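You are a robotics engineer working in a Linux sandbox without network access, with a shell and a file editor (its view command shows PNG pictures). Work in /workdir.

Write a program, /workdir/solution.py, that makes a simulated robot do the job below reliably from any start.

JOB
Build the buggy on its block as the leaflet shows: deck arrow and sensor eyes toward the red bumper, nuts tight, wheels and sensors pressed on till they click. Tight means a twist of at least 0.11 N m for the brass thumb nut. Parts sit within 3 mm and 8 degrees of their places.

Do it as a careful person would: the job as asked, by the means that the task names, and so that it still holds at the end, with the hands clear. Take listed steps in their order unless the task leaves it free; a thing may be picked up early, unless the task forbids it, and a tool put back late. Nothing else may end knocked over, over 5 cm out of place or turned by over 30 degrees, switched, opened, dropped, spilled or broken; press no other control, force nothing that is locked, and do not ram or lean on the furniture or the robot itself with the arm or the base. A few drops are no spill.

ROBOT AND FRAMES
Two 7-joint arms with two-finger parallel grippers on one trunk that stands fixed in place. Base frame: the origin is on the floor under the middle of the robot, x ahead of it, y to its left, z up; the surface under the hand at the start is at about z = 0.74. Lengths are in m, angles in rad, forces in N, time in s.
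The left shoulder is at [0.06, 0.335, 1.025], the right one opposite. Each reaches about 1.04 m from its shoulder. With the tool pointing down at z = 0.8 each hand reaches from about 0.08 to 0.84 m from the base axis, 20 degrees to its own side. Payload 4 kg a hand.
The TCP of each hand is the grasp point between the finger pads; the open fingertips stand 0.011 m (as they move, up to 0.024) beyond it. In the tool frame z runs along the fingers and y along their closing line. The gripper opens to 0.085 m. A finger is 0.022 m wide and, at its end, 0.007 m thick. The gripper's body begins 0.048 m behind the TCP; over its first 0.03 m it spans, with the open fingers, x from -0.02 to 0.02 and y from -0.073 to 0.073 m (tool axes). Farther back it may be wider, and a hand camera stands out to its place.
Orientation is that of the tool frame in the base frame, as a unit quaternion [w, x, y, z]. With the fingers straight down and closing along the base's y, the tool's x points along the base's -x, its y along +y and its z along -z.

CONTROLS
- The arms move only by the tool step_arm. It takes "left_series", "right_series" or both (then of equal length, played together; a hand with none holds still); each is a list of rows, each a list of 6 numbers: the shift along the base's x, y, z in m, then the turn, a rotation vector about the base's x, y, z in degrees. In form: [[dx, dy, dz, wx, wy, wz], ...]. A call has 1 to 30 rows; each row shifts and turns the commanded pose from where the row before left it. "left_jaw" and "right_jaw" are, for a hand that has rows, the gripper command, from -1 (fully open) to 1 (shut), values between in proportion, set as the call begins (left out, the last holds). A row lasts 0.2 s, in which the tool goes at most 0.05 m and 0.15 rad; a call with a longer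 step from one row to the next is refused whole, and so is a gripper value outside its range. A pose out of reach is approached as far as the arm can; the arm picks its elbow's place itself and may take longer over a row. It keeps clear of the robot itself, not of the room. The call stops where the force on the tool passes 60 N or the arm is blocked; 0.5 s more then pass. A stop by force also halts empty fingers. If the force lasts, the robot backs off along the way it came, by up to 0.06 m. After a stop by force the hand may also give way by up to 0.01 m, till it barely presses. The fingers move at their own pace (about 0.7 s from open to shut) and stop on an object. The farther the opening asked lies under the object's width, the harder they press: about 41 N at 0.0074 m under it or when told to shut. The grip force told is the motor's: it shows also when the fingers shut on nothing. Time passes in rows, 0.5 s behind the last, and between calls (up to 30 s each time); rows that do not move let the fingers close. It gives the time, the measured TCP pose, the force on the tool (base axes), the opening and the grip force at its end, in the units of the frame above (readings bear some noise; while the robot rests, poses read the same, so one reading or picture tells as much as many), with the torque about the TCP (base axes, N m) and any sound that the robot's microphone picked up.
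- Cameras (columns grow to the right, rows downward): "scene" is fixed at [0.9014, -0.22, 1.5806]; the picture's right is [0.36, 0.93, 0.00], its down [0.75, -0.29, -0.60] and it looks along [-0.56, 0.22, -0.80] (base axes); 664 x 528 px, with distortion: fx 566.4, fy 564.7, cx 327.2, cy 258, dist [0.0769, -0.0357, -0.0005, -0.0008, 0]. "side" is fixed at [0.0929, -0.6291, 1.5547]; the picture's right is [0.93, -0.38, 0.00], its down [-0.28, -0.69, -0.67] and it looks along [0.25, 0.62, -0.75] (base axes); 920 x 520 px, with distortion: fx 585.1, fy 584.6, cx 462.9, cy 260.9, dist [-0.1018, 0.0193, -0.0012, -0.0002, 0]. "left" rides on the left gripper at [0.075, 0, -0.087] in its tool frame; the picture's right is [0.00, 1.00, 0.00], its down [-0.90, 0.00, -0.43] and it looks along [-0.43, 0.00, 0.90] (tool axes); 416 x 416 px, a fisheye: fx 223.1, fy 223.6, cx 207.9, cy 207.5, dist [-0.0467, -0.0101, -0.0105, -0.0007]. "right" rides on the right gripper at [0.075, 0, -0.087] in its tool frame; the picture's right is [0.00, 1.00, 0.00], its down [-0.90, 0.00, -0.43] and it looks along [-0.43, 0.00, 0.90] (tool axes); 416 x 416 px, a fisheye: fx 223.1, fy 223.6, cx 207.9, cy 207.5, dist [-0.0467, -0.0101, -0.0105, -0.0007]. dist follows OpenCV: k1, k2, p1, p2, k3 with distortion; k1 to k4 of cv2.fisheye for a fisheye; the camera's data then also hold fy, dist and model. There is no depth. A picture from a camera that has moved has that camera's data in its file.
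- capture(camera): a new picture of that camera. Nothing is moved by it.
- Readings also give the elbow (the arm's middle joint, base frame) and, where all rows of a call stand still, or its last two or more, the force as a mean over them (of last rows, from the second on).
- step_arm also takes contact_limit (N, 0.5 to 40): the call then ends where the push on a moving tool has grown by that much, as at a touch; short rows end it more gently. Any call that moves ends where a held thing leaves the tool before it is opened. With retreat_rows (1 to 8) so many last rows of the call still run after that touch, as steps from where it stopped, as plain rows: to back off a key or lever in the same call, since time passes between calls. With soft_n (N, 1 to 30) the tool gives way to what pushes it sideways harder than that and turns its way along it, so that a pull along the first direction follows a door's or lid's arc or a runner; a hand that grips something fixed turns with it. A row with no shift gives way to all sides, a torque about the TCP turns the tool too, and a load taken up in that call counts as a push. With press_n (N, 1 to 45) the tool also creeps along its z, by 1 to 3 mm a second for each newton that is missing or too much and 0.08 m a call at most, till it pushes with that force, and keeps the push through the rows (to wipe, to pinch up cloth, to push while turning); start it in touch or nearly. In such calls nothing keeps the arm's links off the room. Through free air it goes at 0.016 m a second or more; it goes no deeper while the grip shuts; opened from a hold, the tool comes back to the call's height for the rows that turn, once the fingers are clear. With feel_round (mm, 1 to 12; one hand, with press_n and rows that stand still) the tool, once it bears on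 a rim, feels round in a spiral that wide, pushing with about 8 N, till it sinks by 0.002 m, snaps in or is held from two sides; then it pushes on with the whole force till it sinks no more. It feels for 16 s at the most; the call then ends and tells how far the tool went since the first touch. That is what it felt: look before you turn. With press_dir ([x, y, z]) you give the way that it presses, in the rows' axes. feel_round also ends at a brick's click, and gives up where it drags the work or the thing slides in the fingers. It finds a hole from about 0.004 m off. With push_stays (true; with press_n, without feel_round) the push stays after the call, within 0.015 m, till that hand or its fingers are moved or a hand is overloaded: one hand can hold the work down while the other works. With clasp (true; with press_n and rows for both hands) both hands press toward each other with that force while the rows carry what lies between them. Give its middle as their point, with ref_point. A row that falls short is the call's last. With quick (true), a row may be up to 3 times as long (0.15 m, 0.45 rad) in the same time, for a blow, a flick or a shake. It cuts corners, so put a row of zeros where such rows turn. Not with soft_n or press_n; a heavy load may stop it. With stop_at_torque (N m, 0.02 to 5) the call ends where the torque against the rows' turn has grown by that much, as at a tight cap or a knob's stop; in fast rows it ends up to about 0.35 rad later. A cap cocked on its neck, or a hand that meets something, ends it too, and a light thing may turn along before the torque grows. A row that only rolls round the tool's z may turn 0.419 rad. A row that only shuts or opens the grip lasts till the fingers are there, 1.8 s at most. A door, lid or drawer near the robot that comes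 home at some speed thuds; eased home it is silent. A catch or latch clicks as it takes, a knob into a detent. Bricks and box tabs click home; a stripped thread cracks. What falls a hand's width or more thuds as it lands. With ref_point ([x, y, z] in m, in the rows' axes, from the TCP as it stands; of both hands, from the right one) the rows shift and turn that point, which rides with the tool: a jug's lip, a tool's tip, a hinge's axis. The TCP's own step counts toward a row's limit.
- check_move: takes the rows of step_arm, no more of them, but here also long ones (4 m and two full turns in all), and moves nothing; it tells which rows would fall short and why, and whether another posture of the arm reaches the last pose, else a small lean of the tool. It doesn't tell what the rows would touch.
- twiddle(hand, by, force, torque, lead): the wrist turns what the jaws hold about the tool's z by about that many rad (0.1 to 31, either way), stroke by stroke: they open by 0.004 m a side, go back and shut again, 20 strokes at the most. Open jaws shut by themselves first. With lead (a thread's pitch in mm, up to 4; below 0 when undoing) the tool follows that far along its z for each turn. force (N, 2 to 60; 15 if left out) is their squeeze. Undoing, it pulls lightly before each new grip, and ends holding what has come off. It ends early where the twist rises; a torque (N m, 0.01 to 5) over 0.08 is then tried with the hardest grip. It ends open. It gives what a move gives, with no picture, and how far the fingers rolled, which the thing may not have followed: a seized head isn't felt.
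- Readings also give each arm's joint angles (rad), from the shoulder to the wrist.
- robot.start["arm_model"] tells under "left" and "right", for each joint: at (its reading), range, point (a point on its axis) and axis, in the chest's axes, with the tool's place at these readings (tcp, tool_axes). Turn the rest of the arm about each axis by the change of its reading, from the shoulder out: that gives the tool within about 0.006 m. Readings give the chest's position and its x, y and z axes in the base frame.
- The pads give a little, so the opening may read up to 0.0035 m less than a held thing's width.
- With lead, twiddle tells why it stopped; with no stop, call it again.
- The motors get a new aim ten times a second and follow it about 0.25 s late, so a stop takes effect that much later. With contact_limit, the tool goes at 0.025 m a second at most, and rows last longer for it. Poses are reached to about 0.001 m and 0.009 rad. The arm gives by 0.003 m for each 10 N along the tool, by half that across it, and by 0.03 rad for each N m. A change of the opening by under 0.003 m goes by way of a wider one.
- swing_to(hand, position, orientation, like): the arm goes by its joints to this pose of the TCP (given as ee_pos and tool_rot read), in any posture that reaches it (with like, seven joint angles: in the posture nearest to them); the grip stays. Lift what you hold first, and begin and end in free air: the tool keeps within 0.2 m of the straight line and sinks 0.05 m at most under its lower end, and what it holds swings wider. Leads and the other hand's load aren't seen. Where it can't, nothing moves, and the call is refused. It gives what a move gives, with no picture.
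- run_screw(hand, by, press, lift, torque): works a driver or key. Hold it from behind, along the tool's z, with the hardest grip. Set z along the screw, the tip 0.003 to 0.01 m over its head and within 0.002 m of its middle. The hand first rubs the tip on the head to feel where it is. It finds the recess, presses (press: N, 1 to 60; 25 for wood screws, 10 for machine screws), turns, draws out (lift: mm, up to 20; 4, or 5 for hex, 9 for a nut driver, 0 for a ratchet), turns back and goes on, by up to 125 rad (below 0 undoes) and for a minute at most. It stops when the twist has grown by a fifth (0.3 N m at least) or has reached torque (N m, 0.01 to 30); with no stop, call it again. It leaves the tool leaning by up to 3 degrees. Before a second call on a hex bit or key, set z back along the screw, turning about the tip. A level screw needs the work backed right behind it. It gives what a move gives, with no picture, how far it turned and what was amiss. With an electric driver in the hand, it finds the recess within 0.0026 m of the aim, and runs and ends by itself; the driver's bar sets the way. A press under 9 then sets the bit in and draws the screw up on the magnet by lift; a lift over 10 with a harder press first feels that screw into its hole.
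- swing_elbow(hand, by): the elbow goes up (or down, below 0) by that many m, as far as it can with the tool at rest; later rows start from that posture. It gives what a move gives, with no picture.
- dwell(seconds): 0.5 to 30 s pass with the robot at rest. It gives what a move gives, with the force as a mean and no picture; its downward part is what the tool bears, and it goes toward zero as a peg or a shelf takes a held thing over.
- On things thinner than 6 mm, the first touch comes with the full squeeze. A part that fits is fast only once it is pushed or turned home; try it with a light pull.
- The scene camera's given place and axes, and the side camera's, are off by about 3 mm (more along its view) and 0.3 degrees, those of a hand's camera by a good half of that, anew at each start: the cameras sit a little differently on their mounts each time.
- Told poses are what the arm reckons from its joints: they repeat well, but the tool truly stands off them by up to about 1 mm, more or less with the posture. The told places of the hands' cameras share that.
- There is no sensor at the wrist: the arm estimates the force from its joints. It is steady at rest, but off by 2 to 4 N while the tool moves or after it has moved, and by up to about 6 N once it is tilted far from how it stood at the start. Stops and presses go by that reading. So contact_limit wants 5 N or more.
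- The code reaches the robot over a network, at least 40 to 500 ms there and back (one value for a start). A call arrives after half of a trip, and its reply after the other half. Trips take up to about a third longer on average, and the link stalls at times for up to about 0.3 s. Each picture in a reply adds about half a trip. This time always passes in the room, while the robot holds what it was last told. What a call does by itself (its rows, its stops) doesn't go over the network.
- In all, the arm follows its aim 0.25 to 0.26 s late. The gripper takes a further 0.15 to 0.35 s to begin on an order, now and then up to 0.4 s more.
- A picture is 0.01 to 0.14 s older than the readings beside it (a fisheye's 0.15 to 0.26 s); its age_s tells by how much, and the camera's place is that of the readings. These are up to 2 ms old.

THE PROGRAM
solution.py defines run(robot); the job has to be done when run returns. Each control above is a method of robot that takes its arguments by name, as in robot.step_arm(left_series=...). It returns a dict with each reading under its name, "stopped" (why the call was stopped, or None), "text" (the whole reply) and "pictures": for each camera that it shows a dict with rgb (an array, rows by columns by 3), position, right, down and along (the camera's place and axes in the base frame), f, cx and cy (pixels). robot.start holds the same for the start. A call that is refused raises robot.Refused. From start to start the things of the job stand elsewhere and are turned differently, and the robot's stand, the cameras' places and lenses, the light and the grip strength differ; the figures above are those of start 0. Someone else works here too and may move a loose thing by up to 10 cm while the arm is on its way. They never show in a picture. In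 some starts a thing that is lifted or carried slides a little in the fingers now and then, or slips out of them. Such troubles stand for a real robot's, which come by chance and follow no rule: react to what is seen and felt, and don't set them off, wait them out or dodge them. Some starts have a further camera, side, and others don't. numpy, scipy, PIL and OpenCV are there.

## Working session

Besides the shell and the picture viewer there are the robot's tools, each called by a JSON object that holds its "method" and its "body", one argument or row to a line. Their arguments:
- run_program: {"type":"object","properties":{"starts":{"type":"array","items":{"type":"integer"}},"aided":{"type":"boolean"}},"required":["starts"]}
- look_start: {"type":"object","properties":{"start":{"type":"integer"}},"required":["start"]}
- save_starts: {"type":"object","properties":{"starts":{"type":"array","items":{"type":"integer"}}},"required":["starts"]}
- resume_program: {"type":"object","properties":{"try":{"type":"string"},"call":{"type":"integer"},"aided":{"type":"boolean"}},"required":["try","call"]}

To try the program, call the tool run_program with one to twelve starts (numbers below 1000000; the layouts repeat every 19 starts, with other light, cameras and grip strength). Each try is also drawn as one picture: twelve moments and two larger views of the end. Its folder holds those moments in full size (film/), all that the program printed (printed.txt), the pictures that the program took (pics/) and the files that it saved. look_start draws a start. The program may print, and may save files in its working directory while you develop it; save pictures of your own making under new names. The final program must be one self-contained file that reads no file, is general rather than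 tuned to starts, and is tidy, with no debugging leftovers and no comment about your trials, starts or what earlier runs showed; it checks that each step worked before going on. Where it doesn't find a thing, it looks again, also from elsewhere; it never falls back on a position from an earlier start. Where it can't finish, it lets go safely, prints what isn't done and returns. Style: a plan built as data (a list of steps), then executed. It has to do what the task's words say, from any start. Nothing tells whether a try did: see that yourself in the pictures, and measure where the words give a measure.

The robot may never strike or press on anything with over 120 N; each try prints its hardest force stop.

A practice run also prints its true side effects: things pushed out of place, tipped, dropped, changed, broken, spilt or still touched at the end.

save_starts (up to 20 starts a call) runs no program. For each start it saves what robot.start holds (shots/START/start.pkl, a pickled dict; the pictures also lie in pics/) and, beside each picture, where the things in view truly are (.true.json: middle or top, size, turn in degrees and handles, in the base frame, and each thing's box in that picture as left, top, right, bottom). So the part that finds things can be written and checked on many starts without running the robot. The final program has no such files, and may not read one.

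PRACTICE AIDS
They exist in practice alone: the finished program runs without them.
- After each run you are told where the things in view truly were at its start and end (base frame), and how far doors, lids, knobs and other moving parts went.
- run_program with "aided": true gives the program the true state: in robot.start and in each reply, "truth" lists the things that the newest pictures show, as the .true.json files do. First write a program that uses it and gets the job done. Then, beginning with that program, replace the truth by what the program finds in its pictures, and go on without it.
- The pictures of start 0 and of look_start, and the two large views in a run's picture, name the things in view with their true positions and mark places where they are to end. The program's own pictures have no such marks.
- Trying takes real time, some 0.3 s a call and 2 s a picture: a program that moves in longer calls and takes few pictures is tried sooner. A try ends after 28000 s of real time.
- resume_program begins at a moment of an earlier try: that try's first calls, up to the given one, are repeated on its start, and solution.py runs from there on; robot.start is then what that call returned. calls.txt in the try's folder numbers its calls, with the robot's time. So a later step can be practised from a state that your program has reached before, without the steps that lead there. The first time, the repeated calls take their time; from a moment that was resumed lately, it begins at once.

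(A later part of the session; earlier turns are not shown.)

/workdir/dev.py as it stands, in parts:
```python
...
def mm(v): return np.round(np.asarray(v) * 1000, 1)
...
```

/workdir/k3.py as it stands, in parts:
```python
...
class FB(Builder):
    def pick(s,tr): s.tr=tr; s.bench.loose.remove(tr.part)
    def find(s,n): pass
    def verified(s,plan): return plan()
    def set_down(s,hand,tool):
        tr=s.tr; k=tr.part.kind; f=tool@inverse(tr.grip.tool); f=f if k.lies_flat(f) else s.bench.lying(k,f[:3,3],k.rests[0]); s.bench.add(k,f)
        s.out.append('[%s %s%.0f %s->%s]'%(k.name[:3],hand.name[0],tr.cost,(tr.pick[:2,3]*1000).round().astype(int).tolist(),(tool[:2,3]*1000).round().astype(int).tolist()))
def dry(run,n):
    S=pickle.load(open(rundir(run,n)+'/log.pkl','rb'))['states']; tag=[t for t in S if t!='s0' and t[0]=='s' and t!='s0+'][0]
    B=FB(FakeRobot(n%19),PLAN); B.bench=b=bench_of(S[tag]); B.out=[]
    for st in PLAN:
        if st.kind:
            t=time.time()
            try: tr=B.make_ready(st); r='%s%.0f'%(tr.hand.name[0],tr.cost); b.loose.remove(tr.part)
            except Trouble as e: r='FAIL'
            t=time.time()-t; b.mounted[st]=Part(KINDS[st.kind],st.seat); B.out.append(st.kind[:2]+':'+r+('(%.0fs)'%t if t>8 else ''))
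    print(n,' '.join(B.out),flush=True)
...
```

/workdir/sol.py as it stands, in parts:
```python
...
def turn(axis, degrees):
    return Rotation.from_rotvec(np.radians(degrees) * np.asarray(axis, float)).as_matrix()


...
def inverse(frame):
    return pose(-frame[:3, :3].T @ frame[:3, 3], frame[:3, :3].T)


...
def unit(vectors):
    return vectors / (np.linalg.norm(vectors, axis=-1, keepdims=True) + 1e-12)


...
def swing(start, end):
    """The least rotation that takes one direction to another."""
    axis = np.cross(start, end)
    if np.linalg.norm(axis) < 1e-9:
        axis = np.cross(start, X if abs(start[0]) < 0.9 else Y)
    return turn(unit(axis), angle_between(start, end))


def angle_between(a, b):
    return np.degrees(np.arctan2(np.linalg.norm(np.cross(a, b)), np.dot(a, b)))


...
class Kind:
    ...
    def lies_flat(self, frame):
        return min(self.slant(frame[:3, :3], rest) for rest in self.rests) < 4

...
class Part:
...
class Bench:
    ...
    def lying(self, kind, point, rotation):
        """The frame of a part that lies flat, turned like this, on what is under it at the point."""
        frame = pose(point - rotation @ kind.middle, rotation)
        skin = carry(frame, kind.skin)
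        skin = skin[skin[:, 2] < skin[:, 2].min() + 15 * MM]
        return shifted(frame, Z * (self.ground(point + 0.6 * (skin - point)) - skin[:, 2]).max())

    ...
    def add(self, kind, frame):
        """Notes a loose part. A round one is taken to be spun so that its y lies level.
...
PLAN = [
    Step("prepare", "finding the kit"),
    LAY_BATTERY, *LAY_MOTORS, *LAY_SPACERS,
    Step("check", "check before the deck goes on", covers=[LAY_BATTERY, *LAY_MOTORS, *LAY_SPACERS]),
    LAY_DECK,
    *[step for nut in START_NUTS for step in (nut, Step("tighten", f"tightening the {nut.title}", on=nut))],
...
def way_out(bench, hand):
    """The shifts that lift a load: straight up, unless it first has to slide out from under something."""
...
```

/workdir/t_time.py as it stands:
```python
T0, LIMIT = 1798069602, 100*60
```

```bash
cd /workdir && python - <<'E'
t=open('k3.py').read()
t=t.replace("""    def pick(s,tr): s.tr=tr; s.bench.loose.remove(tr.part)
""","""    def pick(s,tr):
        s.tr=tr; s.bench.loose.remove(tr.part); h=tr.hand; h.aim=tr.pick; h.load=Part(tr.part.kind,inverse(tr.grip.tool)); h.reading={**h.reading,h.name+'_grip_width':tr.grip.width}
        w=way_out(s.bench,h); h.load=None
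        if len(w)>1: s.out.append('OUT%s'%mm(w[0]))
""")
t=t.replace("f=f if k.lies_flat(f) else s.bench.lying(k,f[:3,3],k.rests[0]); s.bench.add(k,f)","""s.bench.last_laid=f; a=angle_between(f[:3,2],Z)
        if not k.lies_flat(f): f=s.bench.lying(k,f[:3,3],k.rests[0] if a<50 else swing(f[:3,2],unit(f[:3,2]*[1,1,0]))@f[:3,:3])
        s.bench.add(k,f); s.out.append('t%.0f'%a)""")
t=t.replace("r='%s%.0f'%(tr.hand.name[0],tr.cost); b.loose.remove(tr.part)","r='%s%.0f'%(tr.hand.name[0],tr.cost); B.pick(tr)")
t=t.replace("    for st in PLAN:\n","""    if os.environ.get('FLIP'):
        p=[p for p in b.loose if p.kind.name=='nut'][0]; p.frame=b.lying(p.kind,p.middle,p.frame[:3,:3]@turn(Y,180))
    for st in PLAN:
""")
open('k3.py','w').write(t)
E
(FLIP=1 timeout 570 python k3.py 20 43 52 50 40 > k3a.txt 2>&1 & FLIP=1 timeout 570 python k3.py 20 39 41 45 51 > k3b.txt 2>&1; wait); cat k3a.txt k3b.txt
```

```text
43 ba:l1 mo:r2 mo:r1 mo:l1 mo:l1 sp:r0 sp:r0 sp:l0 t0 [spa l10 [300, -172]->[481, 110]] sp:l0 de:r0 nu:r0 nu:r0 t108 [nut r9 [373, -240]->[469, 125]] OUT[-5.   8.7  2. ] t0 [nut r5 [360, -350]->[363, -186]] nu:r1(35s) t30 [nut r5 [490, 112]->[373, -171]] nu:r1 wh:r3 wh:r0 wh:l4 wh:l0 so:r8 sc:l0
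52 ba:r2 mo:r1 mo:r1 mo:l2 mo:l1 sp:r0 sp:r0 sp:r0 t0 [spa l18 [300, -304]->[480, 70]] sp:l0 de:r0 nu:r1 nu:r3 nu:r6 t108 [nut r9 [417, -315]->[469, 80]] t30 [nut r5 [490, 67]->[477, 56]] nu:r0(20s) wh:r3 wh:r0 wh:l3 wh:l0 t90 [son r2 [575, -492]->[483, 127]] so:l6(9s) sc:r0
50 t0 [bat l1 [262, -31]->[530, 295]] ba:l0 mo:r1 mo:r1 mo:l1 mo:l1 sp:r0 sp:r1 sp:l0 sp:l2 de:r0 nu:r0 t108 [nut r10 [376, -136]->[439, 80]] nu:l13(33s) t30 [nut l14 [276, -146]->[406, 138]] nu:l0 t30 [nut r5 [465, 64]->[444, 70]] nu:l0 wh:r2 wh:r0 wh:l2 t90 [son l1 [391, -96]->[429, 109]] wh:l0 so:l6 sc:l0
40 t0 [bat l1 [365, 306]->[371, 325]] ba:l2 mo:r1 mo:r1 mo:l1 mo:l1 sp:r1 sp:r1 sp:l2 sp:r1 de:r0 nu:r0 nu:r4 t108 [nut r9 [449, -153]->[469, 125]] t0 [nut r6 [680, -102]->[441, 201]] nu:l0(39s) t30 [nut r5 [490, 112]->[410, -186]] nu:r0 wh:r3 wh:r0 wh:l4 wh:l0 t90 [son l4 [314, -205]->[475, 175]] so:r7 sc:r1
39 ba:l3 mo:r2 mo:l1 mo:l1 mo:l1 sp:l1 sp:r0 sp:l1 sp:l0 de:r0 nu:r0 nu:l1 nu:l1 t108 [nut r10 [401, 12]->[466, 175]] t30 [nut l7 [495, 175]->[375, -133]] nu:r1(36s) t0 [sca r1 [634, -58]->[543, 127]] wh:r4 wh:r0 wh:l4 wh:l0 t90 [son r1 [615, -350]->[365, -138]] so:l7 sc:l0
41 ba:l0 mo:r2 mo:r1 mo:l1 mo:l1 sp:r1 sp:r1 sp:l1 sp:r2 de:r0 nu:r0 nu:r0 nu:l7 t108 [nut r9 [422, -401]->[484, 125]] t30 [nut r6 [505, 112]->[373, -171]] nu:r1(25s) wh:r3 wh:r0 wh:l4 wh:l0 so:r10 sc:l0
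45 t0 [bat l2 [267, 209]->[327, 366]] ba:l2 mo:l1 mo:l1 mo:l1 mo:l1 sp:r0 sp:r1 sp:l0 sp:l1 de:r0 nu:r0 nu:r0 nu:l0 t108 [nut r11 [253, -144]->[436, 175]] t30 [nut l6 [466, 175]->[448, 165]] nu:l0(20s) wh:r3 wh:r0 wh:l2 t90 [son l0 [390, 43]->[436, 222]] wh:l0 t90 [son l0 [437, 222]->[437, 220]] so:r8 sc:l1
51 t0 [bat l2 [292, 228]->[540, 301]] ba:l0 mo:r1 mo:r1 mo:l1 mo:l1 sp:r0 sp:r1 sp:l1 sp:r1 de:r0 nu:r2(10s) nu:r3(9s) nu:r11(13s) t108 [nut l11 [262, 45]->[355, 9]] t30 [nut l4 [371, 35]->[446, 65]] nu:l0(32s) wh:r2 wh:r0 wh:l3 wh:l0 so:r10 sc:l0
```

{"method": "save_starts", "body": {
  "starts": [57,58,61,71,62,69,64,70]
}}

```text
shots/57: start.pkl, pics/000_scene.true.json, pics/000_right.true.json, pics/000_left.true.json, pics/000_side.true.json
shots/58: start.pkl, pics/000_scene.true.json, pics/000_right.true.json, pics/000_left.true.json, pics/000_side.true.json
shots/61: start.pkl, pics/000_scene.true.json, pics/000_right.true.json, pics/000_left.true.json, pics/000_side.true.json
shots/71: start.pkl, pics/000_scene.true.json, pics/000_right.true.json, pics/000_left.true.json, pics/000_side.true.json
shots/62: start.pkl, pics/000_scene.true.json, pics/000_right.true.json, pics/000_left.true.json, pics/000_side.true.json
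shots/69: start.pkl, pics/000_scene.true.json, pics/000_right.true.json, pics/000_left.true.json, pics/000_side.true.json
shots/64: start.pkl, pics/000_scene.true.json, pics/000_right.true.json, pics/000_left.true.json, pics/000_side.true.json
shots/70: start.pkl, pics/000_scene.true.json, pics/000_right.true.json, pics/000_left.true.json, pics/000_side.true.json
```

```bash
cd /workdir && cat t_main.py && cat t_dev.py && cat devbuild.sh build.sh && wc -l src/*
```

```text
INJECT = [(0.5153, 0.3576, 1.0274), (0.4037, 0.2197, 1.1105), (0.3751, -0.0259, 1.026), (0.428, 0.1677, 1.1044)]

DROPS = [[1, 21, 22, 23, 26], [2, 22, 23, 24, 27], [21, 23, 24, 26, 27], [1, 21, 22, 24, 26]]
def main(B):
    here = np.array(B.hands[0].robot.start['left_ee_pos']); d = np.linalg.norm(np.array(INJECT) - here, axis=1)
    todo = set(DROPS[d.argmin()]) if d.min() < 2e-4 else set()
    rng = np.random.default_rng(int(here.sum() * 1e5))
    print('drops', sorted(todo))
    old = Hand.play
    def play(h, rows, opening=None, **o):
        names = [f.function for f in inspect.stack(0)[1:7]]
        i = PLAN.index(B.to_do[0]) if B.to_do else -1
        if h.load and i in todo and 'travel' in names and 'fetch' in names and 'pick' not in names and 'set_down' not in names:
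            todo.discard(i); k = int(rng.integers(1, len(rows) - 2)); load = h.load
            old(h, rows[:k]); log('!! INJECT drop', load.kind.name, k, len(rows), mm(carry(h.tool, load.middle)))
            h.load = None; old(h, [STILL], min(h.opening + 8 * MM, 0.085)); old(h, [STILL] * 2); h.load = load
            return old(h, [STILL], 0)
        return old(h, rows, opening, **o)
    Hand.play = play
    if todo:
        def pretend(s, st):
            s.bench.mounted[st] = Part(KINDS['nut'], st.seat)
        Builder.screw_on, Builder.tighten = pretend, lambda s, st: None
        PLAN[-1].covers = PLAN[-1].covers[4:]
    while B.to_do:
        B.build()
        if B.to_do:
            step = B.to_do[0]; print('SKIP', step.title); B.failures.clear()
            if step.action == 'prepare' or step is LAY_DECK: break
            B.done |= {s for s in PLAN if step in (s, s.on)}
            for s in PLAN: s.covers = [c for c in s.covers if step not in (c, c.on)]
            try: B.recover()
            except Trouble as e: print(e)
    B.stand_back()
TRIES = 5


# ======== development wrapper
import pickle, time, traceback, base64, zlib, inspect, builtins
np.set_printoptions(precision=2, suppress=True, linewidth=200)
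STATE = None
VIEWS, LINES, STATES, TRUTHS = [], [], {}, []
def log(*a): LINES.append(' '.join(map(str, a)))
def print(*a): log('!!', *a); builtins.print(*a)
def mm(v): return np.round(np.asarray(v) * 1000, 1)
def dsc(T): return None if T is None else '(%.1f %.1f %.1f) yaw %.1f tilt %.1f' % (*(T[:3, 3] * 1000), yaw_of(T), angle_between(T[:3, 2], Z))
def dtool(T):
    y, l = yaw_and_lean(T[:3, :3]); return '%s y%.0f l%s' % (mm(T[:3, 3]), y, l[:2].round(0))
def dstep(d, axes=np.eye(3)): return '%s mm %s deg' % (mm(d[:3] @ axes), np.degrees(d[3:] @ axes).round(1))
def doff(a, b, axes=np.eye(3)): return dstep(difference(a, b), axes)
def fmt(x):
    if isinstance(x, np.ndarray): return dsc(x) if x.shape == (4, 4) else dstep(x) if x.shape == (6,) else str(mm(x)) if x.shape == (3,) else str(x)
    return '%.2f' % x if isinstance(x, float) else str(x)
def DEBUG(*a): log('    ?', *map(fmt, a))
class Logged:
    def __init__(self, robot, n=0):
        self.robot, self.start, self.Refused, self.n, self.t = robot, robot.start, robot.Refused, n, robot.start.get('time', 0)
        self.truth = robot.start.get('truth')
    def __getattr__(self, name):
        def f(**k):
            self.n += 1
            if time.time() > T0 + LIMIT: raise TimeoutError
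            try: r = getattr(self.robot, name)(**k)
            except self.Refused as e:
                log('  #%d %s REFUSED %s' % (self.n, name, str(e)[:300])); raise
            self.t = r.get('time', self.t)
            if name == 'capture':
                self.truth = r.get('truth'); TRUTHS.append((self.n, self.truth))
            elif name == 'check_move':
                if 'fall short' in r['text']: log('  #%d check: %s' % (self.n, r['text'][:250].replace('\n', ' ')))
            else:
                h = k.get('hand') or ('left' if 'left_series' in k else 'right')
                o = ' '.join('%s=%s' % (a.replace(h + '_', '').replace('contact_', ''), np.round(b, 2).tolist() if not isinstance(b, (str, bool)) else b) for a, b in k.items() if 'series' not in a and a not in ('hand', 'like', 'orientation'))
                rest = [l for l in r['text'].split('\n') if l.strip() and not re.match(r'(left_|right_|time|chest|stopped|left joints|right joints|truth)', l)]
                log('  #%d t%.0f %s %s n%d %s -> %s w%.1f F%s %s %s' % (self.n, self.t, name[:5], h[0], len(k.get(h + '_series', [])), o, mm(r[h + '_ee_pos']), r[h + '_grip_width'] * 1000,
                      np.round(r[h + '_ft_force'], 1), 'STOP ' + r['stopped'][:90] if r['stopped'] else '', ' | '.join(rest)[:300]))
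                self.last = r
            return r
        return f
def wrap(owner, name, after=None, before=None):
    old = getattr(owner, name) if not isinstance(owner, dict) else owner[name]
    def new(*a, **k):
        b = before(*a, **k) if before else None
        t = time.process_time(); r = old(*a, **k)
        if after: after(r, b, time.process_time() - t, *a, **k)
        return r
    if isinstance(owner, dict): owner[name] = new
    else: setattr(owner, name, new)
def pack(p): return p and (p.kind.name, p.frame)
def unpack(p): return p and Part(KINDS[p[0]], p[1])
def freeze(B):
    b = B.bench
    return dict(n=B.hands[0].robot.n, t=B.hands[0].robot.t, done=sorted(PLAN.index(s) for s in B.done), surveys=B.surveys, origin=B.origin, lost_near=B.lost_near,
                failures={PLAN.index(s): n for s, n in B.failures.items()},
                bench=b and dict(chassis=b.chassis, mat=b.mat, leaflet=b.leaflet[0].frame @ inverse(LEAFLET[0].frame) if b.leaflet else None,
                                 mounted={PLAN.index(s): pack(p) for s, p in b.mounted.items()}, loose=[pack(p) for p in b.loose]),
                hands=[dict(aim=h.aim, mount=h.mount, balance=h.balance, parked=h.parked, refused=list(h.refused), misplacings=h.misplacings[-40:], load=pack(h.load), load_width=h.load_width) for h in B.hands])
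def bench_of(s):
    d = s['bench']; b = Bench(d['chassis']); b.mat = d['mat']; b.loose = [unpack(p) for p in d['loose']]
    b.mounted = {PLAN[i]: unpack(p) for i, p in d['mounted'].items()} if isinstance(d['mounted'], dict) else {}
    b.leaflet = [] if d['leaflet'] is None else placed(LEAFLET + LEAFLET_STAND, d['leaflet']); return b
def thaw(B, s):
    B.bench = s['bench'] and bench_of(s)
    B.done = {PLAN[i] for i in s.get('done', [])}; B.surveys, B.origin, B.lost_near = s.get('surveys', 0), s.get('origin'), s.get('lost_near')
    B.failures = Counter({PLAN[i]: n for i, n in s.get('failures', {}).items()})
    for h, d in zip(B.hands, s['hands']):
        h.__dict__.update(d); h.load = unpack(d['load'])
def keep(B, tag):
    while tag in STATES: tag += '+'
    STATES[tag] = freeze(B); log('STATE', tag, 'call', STATES[tag]['n'], 't %.1f' % STATES[tag]['t'])
def true_near(B, point, name=''):
    things = [t for t in B.hands[0].robot.truth or [] if name in t['name'] and 'centre' in t]
    if things:
        t = min(things, key=lambda t: np.linalg.norm(np.array(t['centre']) - point))
        return 'TRUE %s %s off %s yaw %s tilt %s' % (t['name'][-12:], mm(t['centre']), mm(np.array(t['centre']) - point), t.get('yaw'), t.get('tilt'))
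    return ''
def instrument(B):
    def looked(v, b, t, h, *a):
        tag = [f.function for f in inspect.stack(0)[2:9] if f.function not in ('new', 'look', '<listcomp>')]
        VIEWS.append(dict(n=h.robot.n, hand=h.name, tag=tag, rgb=v.rgb.astype(np.uint8), told=v.told, frame=v.frame, focal=v.focal, centre=v.centre, lens=v.lens, balance=v.balance, tool=h.tool, opening=h.opening, state=freeze(B)))
        log('  #%d look %d %s %s' % (h.robot.n, len(VIEWS) - 1, '<'.join(tag[:3]), dtool(h.tool)))
    wrap(Hand, 'look', looked)
    wrap(globals(), 'plan_transfer', lambda r, b, t, bench, hands, grips, goals, entry, without, part, bound: part in bench.loose and log(' plan %s %s %.1fs' % (part.kind.name, dsc(part.frame), t), r and '%s cost %.1f grip %.1f m%.0f pick %s place %s' % (r.hand.name, r.cost, r.grip.cost, r.margin / MM, dtool(r.pick), dtool(r.place))))
    wrap(Bench, 'track', lambda r, b, t, s, *a: log(' buggy', r, doff(s.chassis, b), dsc(s.chassis), '%.1fs' % t), lambda s, *a: s.chassis.copy())
    wrap(Builder, 'calibrate', lambda r, b, t, s, h: log(' calibrated', dsc(r), doff(h.mount, np.eye(4)), h.balance))
    wrap(Builder, 'insert', lambda r, b, t, s, h, st, *a: log(' inserted', h.load and doff(h.tool, s.home(h, st))), lambda s, h, st, *a: keep(s, 'i%d' % PLAN.index(st)))
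    wrap(Bench, 'candidates', lambda r, b, t, s, k, v, n, *a: log(' candidates', k.name, n, '%.1fs' % t))
    wrap(Bench, 'scrutinise', lambda r, b, t, s, k, *a: log(' scrutinised', k.name, '%.1fs' % t))
    wrap(Bench, 'find_leaflet', lambda r, b, t, s, v: log(' leaflet', r, s.leaflet and dsc(s.leaflet[0].frame)))
    def done(r, b, t, s, st):
        p = st.seat is not None and s.bench.seat(st)[:3, 3]
        log('DONE', st.title, 't%.0f' % s.hands[0].robot.t, 'wall%.0f' % (time.time() - T0), true_near(s, p, st.kind) if st.seat is not None else '')
    for action in {st.action for st in PLAN}:
        wrap(Builder, action, done, lambda s, st: (keep(s, 's%d' % PLAN.index(st)), log('STEP', PLAN.index(st), st.title)))
    wrap(Builder, 'recover', None, lambda s: keep(s, 'r%d' % PLAN.index(s.to_do[0])))
def main(B):
    try: B.build()
    finally:
        B.stand_back(); print('Not done: ' + ', '.join(step.title for step in B.to_do) if B.to_do else 'The buggy is built.')
def run(robot):
    state = pickle.loads(zlib.decompress(base64.b64decode(STATE))) if STATE else None
    B = Builder(Logged(robot, state['n'] if state else 0), PLAN)
    if state: thaw(B, state)
    instrument(B)
    try: main(B)
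    except TimeoutError: print('out of real time')
    except Exception: print(traceback.format_exc()[-1500:])
    finally:
        keep(B, 'end'); builtins.print('calls', STATES['end']['n'], 't', round(STATES['end']['t']), 'cpu', round(time.process_time()))
        open('detail.txt', 'w').write('\n'.join(LINES) + '\n')
        pickle.dump(dict(views=VIEWS, states=STATES, truths=TRUTHS), open('log.pkl', 'wb'))
#!/bin/bash
# devbuild.sh LIMIT_MINUTES [extras]
cd /workdir; echo "T0, LIMIT = $(date +%s), $1*60" > t_time.py; shift; ./build.sh t_dev.py t_time.py "$@"; python -c "import solution" && date
#!/bin/bash
# build.sh [extra dev files...]
cd /workdir; cat src/*.py > sol.py; cat sol.py "$@" > solution.py
   234 src/00_geometry.py
   222 src/10_models.py
   288 src/20_vision.py
   199 src/30_hand.py
   327 src/40_bench.py
    43 src/45_steps.py
   220 src/50_planning.py
   567 src/60_builder.py
  2100 total
```

```bash
cd /workdir && cat src/60_builder.py
```

```text
# ---------------------------------------------------------------- getting about and finding things

PARKING = {"left": pose((0.42, 0.42, 1.06), tool_rotation(180)), "right": pose((0.42, -0.54, 1.06), tool_rotation(180))}


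class Scout:
    """Moves the hands through free air, and looks with them."""

    def __init__(self, robot, plan):
        self.hands = [Hand(robot, name) for name in ("right", "left")]
        self.plan, self.done = plan, set()
        self.bench = None
        self.surveys = 0
        self.lost_near = None   # where to look first for a part that got lost

    @property
    def to_do(self):
        return [step for step in self.plan if step not in self.done]

    def missing(self, name):
        return max(0, sum(step.kind == name for step in self.to_do) - sum(part.kind.name == name for part in self.bench.loose))

    def other(self, hand):
        return self.hands[hand is self.hands[0]]

    def other_solids(self, hand):
        other = self.other(hand)
        return [] if other.parked else placed(other.solids(), other.tool)

    def travel(self, hand, goal, opening=None, rest=0):
        goals = clear_way(self.bench, hand, goal, opening or hand.opening, self.other_solids(hand)) if self.bench else [goal]
        if not hand.can_follow(*goals):
            hand.refused.append(goal)
            raise Trouble(f"the {hand.name} arm can't get there")
        if not hand.move(*[(goal, FAST) for goal in goals], opening=opening, rest=rest):
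            hand.refused.append(goal)
            raise Trouble(f"the {hand.name} arm didn't get there: {hand.reading['stopped'] or 'it fell short'}")

    def park(self, hand):
        if not hand.parked:
            goal = PARKING[hand.name]
            arrived = hand.move((shifted(hand.aim, Z * max(0, 0.96 - hand.aim[2, 3])), FAST), (goal, FAST))
            if not arrived or np.abs(hand.joints - ELBOW_UP).max() > 0.8:
                hand.unfold(goal)
            hand.parked = True

    def look(self, hand):
        return hand.look(self.other_solids(hand))

    def looks(self, hand, goals):
        """Views from those of the poses that the hand gets to."""
        views = []
        for goal in goals:
            self.park(self.other(hand))
            try:
                self.travel(hand, goal, FULL_OPENING, rest=2)
            except Trouble:
                continue
            views.append(self.look(hand))
        return views

    def look_at(self, point, count, back=0.05, hands=None):
        return self.looks(*plan_looks(self.bench, hands or self.hands, point, count, back))

    def find_bench(self):
        """Finds the chassis, and learns from it how each camera sits."""
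        views, chassis = [], None
        for hand, y in zip(self.hands * 2, (-0.07, 0.1, -0.3, 0.3)):
            views += self.looks(hand, [pose((0.48, y, 1.06), tool_rotation(180))])
            chassis = find_chassis(views) if views else None
            if chassis is not None:
                break
        else:
            raise Trouble("the chassis is nowhere to be seen")
        self.bench, views, offsets = Bench(chassis), [], []
        for hand in self.hands:
            offsets.append(difference(self.calibrate(hand), chassis))
            views += self.survey(hand)
        self.bench = Bench(nudged(chassis, np.mean(offsets, 0) * [1, 1, 0.5, 0, 0, 1]))
        self.bench.find_leaflet(views)
        return views

    def calibrate(self, hand):
        """Looks at the chassis from all round; sets the camera's mount and colour balance, and gives the chassis."""
        chassis, frames = self.bench.chassis, []
        rotations = [tool_rotation(yaw - 30 * hand.side, (lean, 0, 0)) for yaw, lean in ((80, 0), (130, 25), (180, 0), (230, -25), (280, 0))]
        views = self.looks(hand, [pose(chassis[:3, 3] - rotation @ [0.055, 0, 0.085], rotation) for rotation in rotations])
        if len(views) < 3:
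            raise Trouble(f"the {hand.name} hand doesn't get round the chassis")
        balances = [balance for balance in (view.mat_balance() for view in views) if balance is not None]
        if balances:
            hand.balance = np.median(balances, 0)
        for view in views:
            view.balance = hand.balance
            start = slide([view], CHASSIS, "blue", chassis, 8, 2)[0]
            frames.append(fit([view], CHASSIS, "blue", start, (4, 4, 4, 0.5, 0.5, 2), 6).frame)
        chassis, hand.mount = fit_mount(views, frames)
        return chassis

    def survey(self, hand):
        """Views of a hand's half of the bench; each survey takes them from other places."""
        middle, round_ = self.bench.mat[:3, 3], self.surveys // 2 % 3
        self.surveys += 1
        near, far = np.array([-0.09, 0.12]) + (0, -0.05, 0.04)[round_]
        rows = np.array([0.06, 0.25, 0.42]) + (0, -0.04, 0.07)[round_]
        spots = zip((near, far, far, near, near, far), np.repeat(rows, 2))
        rotation = tool_rotation(180 - (90, 0, 45)[round_] * hand.side)
        return self.looks(hand, [pose((max(middle[0] + x, 0.35), middle[1] + hand.side * y, 0.93), rotation) for x, y in spots])

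    def collect(self, views):
        """Notes the missing parts that the views show; what isn't plain from them gets a closer look."""
        bench, missing, doubtful = self.bench, self.missing, []
        for kind in (KINDS[name] for name in SEARCH_ORDER if missing(name)):
            for frame, rating in bench.candidates(kind, views, missing(kind.name))[:missing(kind.name) + 3]:
                DEBUG(kind.name, frame, rating)
                sure = not kind.mark or sureness(kind, frame, nearest_views(views, frame[:3, 3], 3)) > 20
                flat = kind.lies_flat(frame) and not bench.brinks(kind, carry(frame, kind.middle))
                if missing(kind.name) and rating > PLAIN and flat and sure:
                    bench.add(kind, frame)
                else:
                    doubtful.append((rating, kind, carry(frame, kind.middle)))
        for _, kind, point in sorted(doubtful, key=lambda entry: -entry[0]):
            if missing(kind.name) and not bench.is_taken(point):
                known = bench.solids()
                close = [view.behind(known) for view in self.look_at(point, 3)]
                frame, rating = bench.scrutinise(kind, point, close) if close else (None, 0)
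                DEBUG("close " + kind.name, frame, rating)
                if rating > FOUND:
                    bench.add(kind, frame)

    def find(self, name):
        """Sees to it that a part of a kind is known: it looks round where one got lost, then all over the bench."""
        def none():
            return not any(part.kind.name == name for part in self.bench.loose)

        point, self.lost_near = self.lost_near, None
        if point is not None and any(map(self.missing, KINDS)):
            self.collect(self.look_at(np.r_[point[:2], self.bench.mat[2, 3]], 3, 0.15))
        if none():
            self.collect([view for hand in self.hands for view in self.survey(hand)])
        if none():
            raise Trouble(f"no {name} is to be seen")


# ---------------------------------------------------------------- handling parts

# Where to try, one after the other, if a part doesn't go into its seat: all round, or mainly higher for a wheel,
# which hangs low if it has slid in the fingers.
PECKS = [radius * MM * turn(Z, 720 * k / count)[:, 0] for radius, count in ((0, 1), (0.9, 5), (1.8, 9)) for k in range(count)]
WHEEL_PECKS = [np.array([0, y, z]) * MM for y, z in ((0, 0), (0, 1.4), (1.3, 0), (-1.3, 0), (0, -1.4), (0, 2.8), (1.3, 2), (-1.3, 2), (0, 4.2))]


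class Handler(Scout):
    """Picks parts up, and lays them down or puts them into their seats."""

    origin = None       # where the part in the hand lay, if it can go back there
    doubted = None      # where a part last didn't show from above; if a search finds it there again, that counts

    def pick(self, transfer):
        hand, part, grip, bench = transfer.hand, transfer.part, transfer.grip, self.bench
        kind, planned = part.kind, part.frame
        self.travel(hand, backed(transfer.pick, HOVER), grip.width + 2 * transfer.margin, rest=2)
        bench.loose.remove(part)
        views = [self.look(hand).behind(bench.solids())]
        starts = planned, slide_part(kind, views, planned, 6, 1)[0]
        frame, rating = best_of(refit(kind, start, views, LYING, 4) for start in starts)
        sight = unit(views[0].eye - part.middle)    # a nearly level line of sight tells little about the distance
        frame = shifted(kind.alike(frame, planned), sight * [1, 1, 0] * (sight @ (planned - frame)[:3, 3]) * ramp(sight[2], 0.5, 0.3))
        DEBUG("hover " + kind.name, frame, rating)
        if rating < THERE or not within(frame, planned, 4, 10):
            doubted, self.doubted, frame = self.doubted, planned, planned
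            if doubted is None or distance(doubted, planned) > 4 * MM:
                raise Lost(f"the {kind.name} isn't where it was", part.middle)
        tool = frame @ inverse(planned) @ transfer.pick
        hand.move((backed(tool, 30 * MM), SLOW))
        blocked = hand.touch(tool, 4 * MM, 8)
        if not blocked:
            hand.set_opening(0)
        if blocked or not -5 * MM < hand.opening - grip.width < 2 * MM:
            hand.refused.append(tool)
            hand.set_opening(grip.width + 2 * transfer.margin)
            hand.move((backed(tool, HOVER), SLOW))
            raise Lost(f"the fingers didn't get hold of the {kind.name}", part.middle)
        meant = inverse(grip.tool)
        off = difference(kind.alike(inverse(hand.tool) @ frame, meant), meant)
        hand.hold(Part(kind, nudged(meant, off * [1, 0, 1, 0, 1, 0])))
        self.origin = frame if kind.lies_flat(frame) and bench.ground(part.middle) < bench.chassis[2, 3] - 5 * MM else None
        hand.move(*[(shifted(hand.aim, by), SLOW) for by in way_out(bench, hand)])

    def let_go(self, hand):
        hand.load = None
        hand.set_opening(hand.opening + 2 * MM + 2 * RELEASE)
        hand.move((backed(hand.aim, HOVER), SLOW), rest=2)

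    def set_down(self, hand, tool, trusted=True):
        """Lays the load down. If it topples, or the hold on it isn't trusted, it is to be looked for there."""
        self.travel(hand, shifted(tool, 20 * MM * Z), rest=1)
        hand.touch(shifted(tool, -3 * MM * Z), limit=5)
        kind, frame = hand.load.kind, shifted(hand.tool, Z * (tool[2, 3] - hand.tool[2, 3])) @ hand.load.frame
        self.bench.last_laid = frame
        if trusted and kind.lies_flat(frame):
            self.bench.add(kind, frame)
        else:
            self.lost_near = carry(frame, kind.middle)
        self.let_go(hand)

    def to_seat(self, step, without=None):
        """The planner of transfers to a step's seat. A wheel is for the hand on its side."""
        seat, entry = self.bench.seat(step), self.bench.way(step) * (step.depth + 10) * MM
        hands = [hand for hand in self.hands if step.kind != "wheel" or hand.side * (seat - self.bench.chassis)[1, 3] > 0]
        grips = [grip for grip in KINDS[step.kind].grips if grip.firm]
        return partial(plan_transfer, self.bench, hands, grips, [seat], entry, without)

    def verified(self, plan):
        """The transfer that a plan gives, planned anew while the robot says that the arm can't follow it."""
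        for _ in range(10):
            transfer = plan()
            if transfer is None:
                break
            hand, pick, place = transfer.hand, transfer.pick, transfer.place
            self.park(self.other(hand))
            there = clear_way(self.bench, hand, backed(pick, HOVER), FULL_OPENING, []) + [pick]
            before = shifted(place, -1.2 * transfer.entry)
            onward = [shifted(pick, 0.07 * Z), shifted(before, 0.07 * Z), before, place]
            if not hand.can_follow(*there):
                hand.refused.append(pick)
            elif not hand.can_follow(*there, *onward):
                hand.refused.append(place)
            else:
                return transfer
        return None

    def move_aside(self, part, step=None):
        """Lays a part on a free spot, as far along its way to a step's seat as one move gets it; tells whether it did."""
        kind, wanted = part.kind, self.bench.seat(step) if step else part.frame
        planners = [self.to_seat(step, part)] if step else []

        def remoteness(rest):
            return round(kind.slant(rest, wanted[:3, :3]) / 30), kind.slant(rest, part.frame[:3, :3])

        for rest in sorted(kind.rests + kind.topples, key=remoteness):
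            goals = resting_frames(self.bench, part, rest)
            if step and kind.lies_flat(pose(rotation=rest)):
                goals = next(filter(None, (handiest(kind, goals, planner) for planner in planners)), [])
            if goals:
                planners.append(partial(plan_transfer, self.bench, self.hands, kind.grips, goals, -20 * MM * Z, part))
                transfer = self.verified(partial(planners[-1], part, HARD))
                if transfer:
                    self.pick(transfer)
                    self.set_down(transfer.hand, transfer.place)
                    return True
        return False

    def choose(self, step, without=None, askew=False):
        """The easiest transfer to a step's seat, as a rule of a part that lies flat."""
        kind, seat, best = KINDS[step.kind], self.bench.seat(step), None

        def effort(part):
            off = difference(kind.alike(seat, part.frame), part.frame)
            return np.linalg.norm(off[:3]) + np.linalg.norm(off[3:]) / 5

        for part in sorted((part for part in self.bench.loose if part.kind is kind and part is not without), key=effort):
            if (askew or kind.lies_flat(part.frame)) and not (best and best.cost < 5):
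                best = self.to_seat(step, without)(part, best.cost if best else HARD) or best
        return best

    def make_ready(self, step):
        """Moves what is in the way, or lays the part down better, till there is a transfer for a step."""
        bench, kind, seat = self.bench, KINDS[step.kind], self.bench.seat(step)
        path = np.vstack([carry(shifted(seat, -bench.way(step) * back * MM), kind.skin) for back in (0, step.depth + 16)])
        for moves in range(6):
            self.find(step.kind)
            nuisances = [part for part in bench.loose if min(solid.gap(path).min() for solid in part.solids) < 3 * MM]
            transfer = None if nuisances else self.verified(partial(self.choose, step))
            if transfer and (transfer.cost < EASY or moves):
                return transfer
            own = [part for part in bench.loose if part.kind is kind]
            places = np.array([seat[:3, 3]] + [part.middle for part in own])
            if not (nuisances or transfer) and any(kind.lies_flat(part.frame) for part in own):
                nuisances = [part for part in bench.loose if np.linalg.norm(places - part.middle, axis=1).min() < 0.08 and self.choose(step, part)]
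            if not (any(self.move_aside(part) for part in nuisances) or any(self.move_aside(part, step) for part in own)):
                break
        transfer = self.verified(partial(self.choose, step, askew=True))
        if transfer is None:
            bench.loose = [part for part in bench.loose if part.kind is not kind]
            raise Trouble(f"no hand can bring a {kind.name} to its place")
        return transfer

    def take_aim(self, hand):
        """Looks how the load sits in the fingers, and past it at the buggy."""
        view, load = self.look(hand), hand.load
        drop = sagging(load.kind, hand.tool @ load.frame, view)
        hand.slid |= drop > 0
        DEBUG("sag", drop / MM)
        load.frame = shifted(load.frame, -drop * hand.tool[2, :3])
        if drop > 8 * MM:
            raise Trouble(f"the {load.kind.name} has slid in the fingers")
        if not self.bench.track([view.behind(placed(load.solids, hand.tool))]):
            raise Trouble("the buggy isn't where it was")

    def home(self, hand, step):
        """The pose of the tool that has its load in its seat."""
        return hand.load.kind.alike(self.bench.seat(step), hand.tool @ hand.load.frame) @ inverse(hand.load.frame)

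    def shortfall(self, hand, step):
        """By how many mm the load is short of its seat."""
        return (self.home(hand, step) - hand.tool)[:3, 3] @ self.bench.way(step) / MM

    def insert(self, hand, step, is_in, pecks=PECKS):
        """Feels for the seat till is_in is content, given the shortfall."""
        way, start = self.bench.way(step), hand.aim
        for offsets in (pecks[:1], pecks):
            self.take_aim(hand)
            home = self.home(hand, step)
            hand.move((shifted(home, -way * (step.depth + 7) * MM), 5 * MM))
            for offset in offsets:
                goal = shifted(home, offset)
                hand.move((shifted(goal, -way * (step.depth + 3) * MM), 5 * MM))
                hand.touch(shifted(goal, 2 * MM * way))
                if is_in(self.shortfall(hand, step)):
                    return
                hand.shift(-way * max(3, step.depth + 1 - self.shortfall(hand, step)) * MM, 5 * MM)
            hand.move((start, SLOW), rest=2)
            if hand.slid:
                break
        raise Trouble(f"the {step.title} doesn't go into its place")

    @contextmanager
    def holding_down(self, worker, step):
        """The other hand presses the buggy onto its block for the while."""
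        hand = self.other(worker)
        tool = plan_hold(self.bench, hand, worker, [self.home(worker, step), worker.aim])
        self.travel(hand, backed(tool, HOVER), 0)
        try:
            hand.move((shifted(tool, 2 * MM * Z), SLOW))
            if hand.touch(shifted(tool, -8 * MM * Z)) and hand.tool[2, 3] > tool[2, 3] + 1.5 * MM:
                hand.refused.append(tool)
                raise Trouble("the holding hand met something on the deck")
            touched = hand.tool
            hand.play([STILL] * 10, press_n=HOLDING_FORCE, press_dir=[0, 0, -1], push_stays=True)
            if hand.tool[2, 3] < touched[2, 3] - 3.5 * MM:
                hand.refused.append(tool)
                raise Trouble("the buggy gives way under the holding hand")
            yield
        finally:
            hand.move((shifted(tool, 5 * MM * Z), 3 * MM), (backed(tool, HOVER), SLOW))
            self.park(hand)


# ---------------------------------------------------------------- the steps

TRIES = 8
HOLDING_FORCE = 35
CLICK_FORCES = (12, 22)
PITCH, FREE_TURNS, STROKE = 0.7, 5.3, 270   # the studs' thread in mm, the turns that a nut runs freely, a stroke in degrees
NUT_TORQUE = 0.18
NUT_IN_HAND = fingertip(16 * MM) - 2 * MM


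class Builder(Handler):
    """Works through the plan, and goes back to a step that turns out not to be done."""

    def __init__(self, robot, plan):
        super().__init__(robot, plan)
        self.refusal, self.failures = robot.Refused, Counter()

    def build(self):
        failed = False
        while self.to_do and max(self.failures.values(), default=0) < TRIES:
            step = self.to_do[0]
            try:
                if failed and self.bench:
                    self.recover()
                getattr(self, step.action)(step)
            except (Trouble, self.refusal) as trouble:
                print(f"{step.title}: {trouble}")
                self.failures[step] += 1
                if isinstance(trouble, Lost):
                    self.lost_near = trouble.point
            else:
                self.done.add(step)
                for hand in self.hands:
                    hand.refused.clear()
            failed = step not in self.done

    def recover(self):
        """Frees the hands, and makes sure of the buggy."""
        for hand in self.hands:
            if hand.load:
                self.set_down(hand, plan_set_down(self.bench, hand, self.origin), trusted=False)
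        if not self.bench.track(self.look_at(self.bench.chassis[:3, 3], 1, 0.12)):
            raise Trouble("the buggy isn't to be seen")

    def stand_back(self):
        for hand in self.hands:
            try:
                if hand.load:
                    self.set_down(hand, plan_set_down(self.bench, hand, self.origin))
            except (Trouble, self.refusal):
                if hand.load:
                    hand.touch(shifted(hand.aim, -0.3 * Z), 5 * MM)
                    self.let_go(hand)
            self.park(hand)

    def fetch(self, step):
        """Brings a part to just before its seat, and gives the hand that holds it."""
        transfer = self.make_ready(step)
        if step.kind == "deck":     # it will hide the buggy from the hand that carries it
            self.bench.track(self.look_at(self.bench.chassis[:3, 3], 2, 0.09, [transfer.hand]))
        self.pick(transfer)
        self.travel(transfer.hand, shifted(transfer.place, SAG * Z - self.bench.way(step) * (step.depth + 14) * MM), rest=2)
        return transfer.hand

    def undo(self, step):
        """Notes that a step's part isn't on the buggy."""
        del self.bench.mounted[step]
        self.done -= {other for other in self.plan if step in (other, other.on)}

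    def is_seated(self, step, views=()):
        """Whether a step's part is in its seat; if the views don't show that, closer ones decide."""
        bench, part = self.bench, Part(KINDS[step.kind], step.seat)
        bench.mounted.setdefault(step, part)
        frame = bench.in_place(step, views) if views and bench.track(views) else None
        if frame is None:
            views = self.look_at(bench.seat(step)[:3, 3], 3)
            frame = bench.in_place(step, views) if bench.track(views) else None
        if frame is None:
            self.undo(step)
        elif step.kind in ("motor", "deck"):
            bench.mounted[step].frame = pose((*frame[:2, 3], step.seat[2, 3]), step.seat[:3, :3])
        return frame is not None

    def confirm(self, step, views=()):
        if not self.is_seated(step, views):
            raise Lost(f"the {step.title} isn't in its place", self.bench.seat(step)[:3, 3])

    def landed_in_seat(self, step):
        """Whether a part that got lost near its seat is in it."""
        near = self.lost_near is not None and np.linalg.norm(self.lost_near - self.bench.seat(step)[:3, 3]) < 0.06
        return near and self.is_seated(step)

    # the actions of the plan

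    def prepare(self, _):
        self.bench = None
        self.collect(self.find_bench())
        if any(map(self.missing, KINDS)):
            self.collect([view for hand in self.hands for view in self.survey(hand)])

    def lay(self, step):
        if not self.landed_in_seat(step):
            hand = self.fetch(step)
            self.insert(hand, step, lambda short: short < max(4.3, step.depth / 3))
            self.let_go(hand)
            self.confirm(step, [self.look(hand)])

    def screw_on(self, step):
        """Sets a nut on its stud and spins it down, with a light grip, to just short of the deck."""
        if self.landed_in_seat(step):
            return
        hand = self.fetch(step)
        self.insert(hand, step, lambda short: short < step.depth + 2, PECKS[:1])
        width, place = hand.opening, self.home(hand, step)[:3, 3] + step.depth * MM * Z
        hand.load, turned = None, max(STROKE / 2 + hand.posture(hand.aim)[2], 20)
        hand.roll(turned)
        while turned < 360 * FREE_TURNS and hand.opening > width - 1.6 * MM:
            stroke = min(STROKE, 360 * FREE_TURNS - turned + 1)
            hand.roll(-stroke, width + 7 * MM, place - Z * MM * PITCH * (turned / 360 + 1))
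            turned += stroke if hand.roll(stroke, width - 2 * MM) else 360 * FREE_TURNS
        self.let_go(hand)
        self.confirm(step, [self.look(hand)])

    def tighten(self, step):
        def over_nut(rotation):
            return pose(self.bench.seat(step.on)[:3, 3] + NUT_IN_HAND * Z, rotation)

        hand, tool = easiest(self.hands, [over_nut(tool_rotation(yaw)) for yaw in range(0, 360, 30)])
        if distance(hand.aim, backed(tool, HOVER)) > 8 * MM:
            self.park(self.other(hand))
            self.travel(hand, backed(tool, HOVER), 24 * MM, rest=2)
            self.bench.track([self.look(hand)])
        tool = over_nut(tool_rotation(yaw_and_lean(hand.aim[:3, :3])[0]))
        hand.move((backed(tool, 20 * MM), SLOW))
        stop = hand.touch(tool, 4 * MM, 8) and "the fingers met something"
        for _ in range(4):
            if not stop:
                stop = hand.call("twiddle", hand=hand.name, by=15, force=15, torque=NUT_TORQUE, lead=PITCH)["stopped"]
                hand.aim = hand.tool
        if not stop:
            self.take_off(hand, step.on)
            raise Trouble("the nut doesn't catch its thread this way up")
        hand.move((backed(hand.aim, HOVER), SLOW), rest=2)
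        self.confirm(step.on, [self.look(hand)])
        if "rose to the torque" not in stop:
            raise Trouble(f"the nut isn't tight: {stop}")

    def take_off(self, hand, step):
        """Lifts a nut that spins without end off its stud; it counts as upside down from then on."""
        hand.shift((self.bench.seat(step)[2, 3] + NUT_IN_HAND - hand.aim[2, 3]) * Z, CREEP)
        hand.set_opening(0)
        hand.hold(Part(KINDS[step.kind], pose(NUT_IN_HAND * Z)))
        self.undo(step)
        self.origin = None
        if hand.touch(shifted(hand.aim, 12 * MM * Z)):
            self.let_go(hand)

    def click(self, step):
        if step.kind == "wheel" and not within(self.bench.chassis, self.bench.mat @ BLOCK, 6, 3):
            self.centre(step)
        hand = self.fetch(step)
        way = self.bench.way(step)

        def press_home(short):
            for force in CLICK_FORCES:
                if not hand.clicked and -2 < short < step.depth - 2.5:
                    hand.touch(shifted(hand.aim, way * (max(short, 0) + 1 + force / 4) * MM), MM, force)
                    short = self.shortfall(hand, step)
            return hand.clicked

        with self.holding_down(hand, step) if step.kind == "wheel" else nullcontext():
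            hand.clicked = False
            self.insert(hand, step, press_home, WHEEL_PECKS if step.kind == "wheel" else PECKS)
            if self.shortfall(hand, step) > 0.7:
                hand.touch(shifted(self.home(hand, step), 1.5 * MM * way), MM, 8)
            hand.move((hand.tool, CREEP))
            self.let_go(hand)
            view = self.look(hand)
        self.confirm(step, [view])

    def centre(self, _):
        """Slides the buggy back to the middle of its block, by the deck's post or the scanner on that."""
        bench, middle = self.bench, self.bench.mat @ BLOCK
        if not within(bench.chassis, middle, 2, 1.2):
            handle = CLICK_SCANNER if CLICK_SCANNER in self.done else LAY_DECK
            grips = [grip for grip in KINDS[handle.kind].grips if grip.cost == 0 and abs(grip.tool[1, 1]) * grip.tool[2, 2] < -0.99]
            hand, tool = easiest(self.hands, [bench.seat(handle) @ grip.tool for grip in grips])
            grip = inverse(bench.chassis) @ tool
            self.park(self.other(hand))
            self.travel(hand, backed(tool, HOVER), grips[0].width + 12 * MM, rest=2)
            bench.track([self.look(hand)])
            hand.move((backed(bench.chassis @ grip, 30 * MM), SLOW))
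            if not hand.touch(bench.chassis @ grip, 4 * MM, 8):
                hand.set_opening(0)
                for _ in range(4):
                    if not within(hand.tool, middle @ grip, 0.7, 0.5):
                        hand.move((nudged(hand.aim, difference(middle @ grip, hand.tool)), MM), rest=2, contact_limit=15)
                hand.aim, bench.chassis = hand.tool, middle
                hand.play([STILL] * 2)
            self.let_go(hand)
            if not (bench.track([self.look(hand)]) and within(bench.chassis, middle, 2, 1.2)):
                raise Trouble("the buggy still stands askew")

    def check(self, step):
        views = self.look_at(self.bench.chassis[:3, 3], 3, 0.1)
        for earlier in step.covers:
            self.confirm(earlier, views)


def run(robot):
    builder = Builder(robot, PLAN)
    try:
        builder.build()
    finally:
        builder.stand_back()
        print("Not done: " + ", ".join(step.title for step in builder.to_do) if builder.to_do else "The buggy is built.")
```

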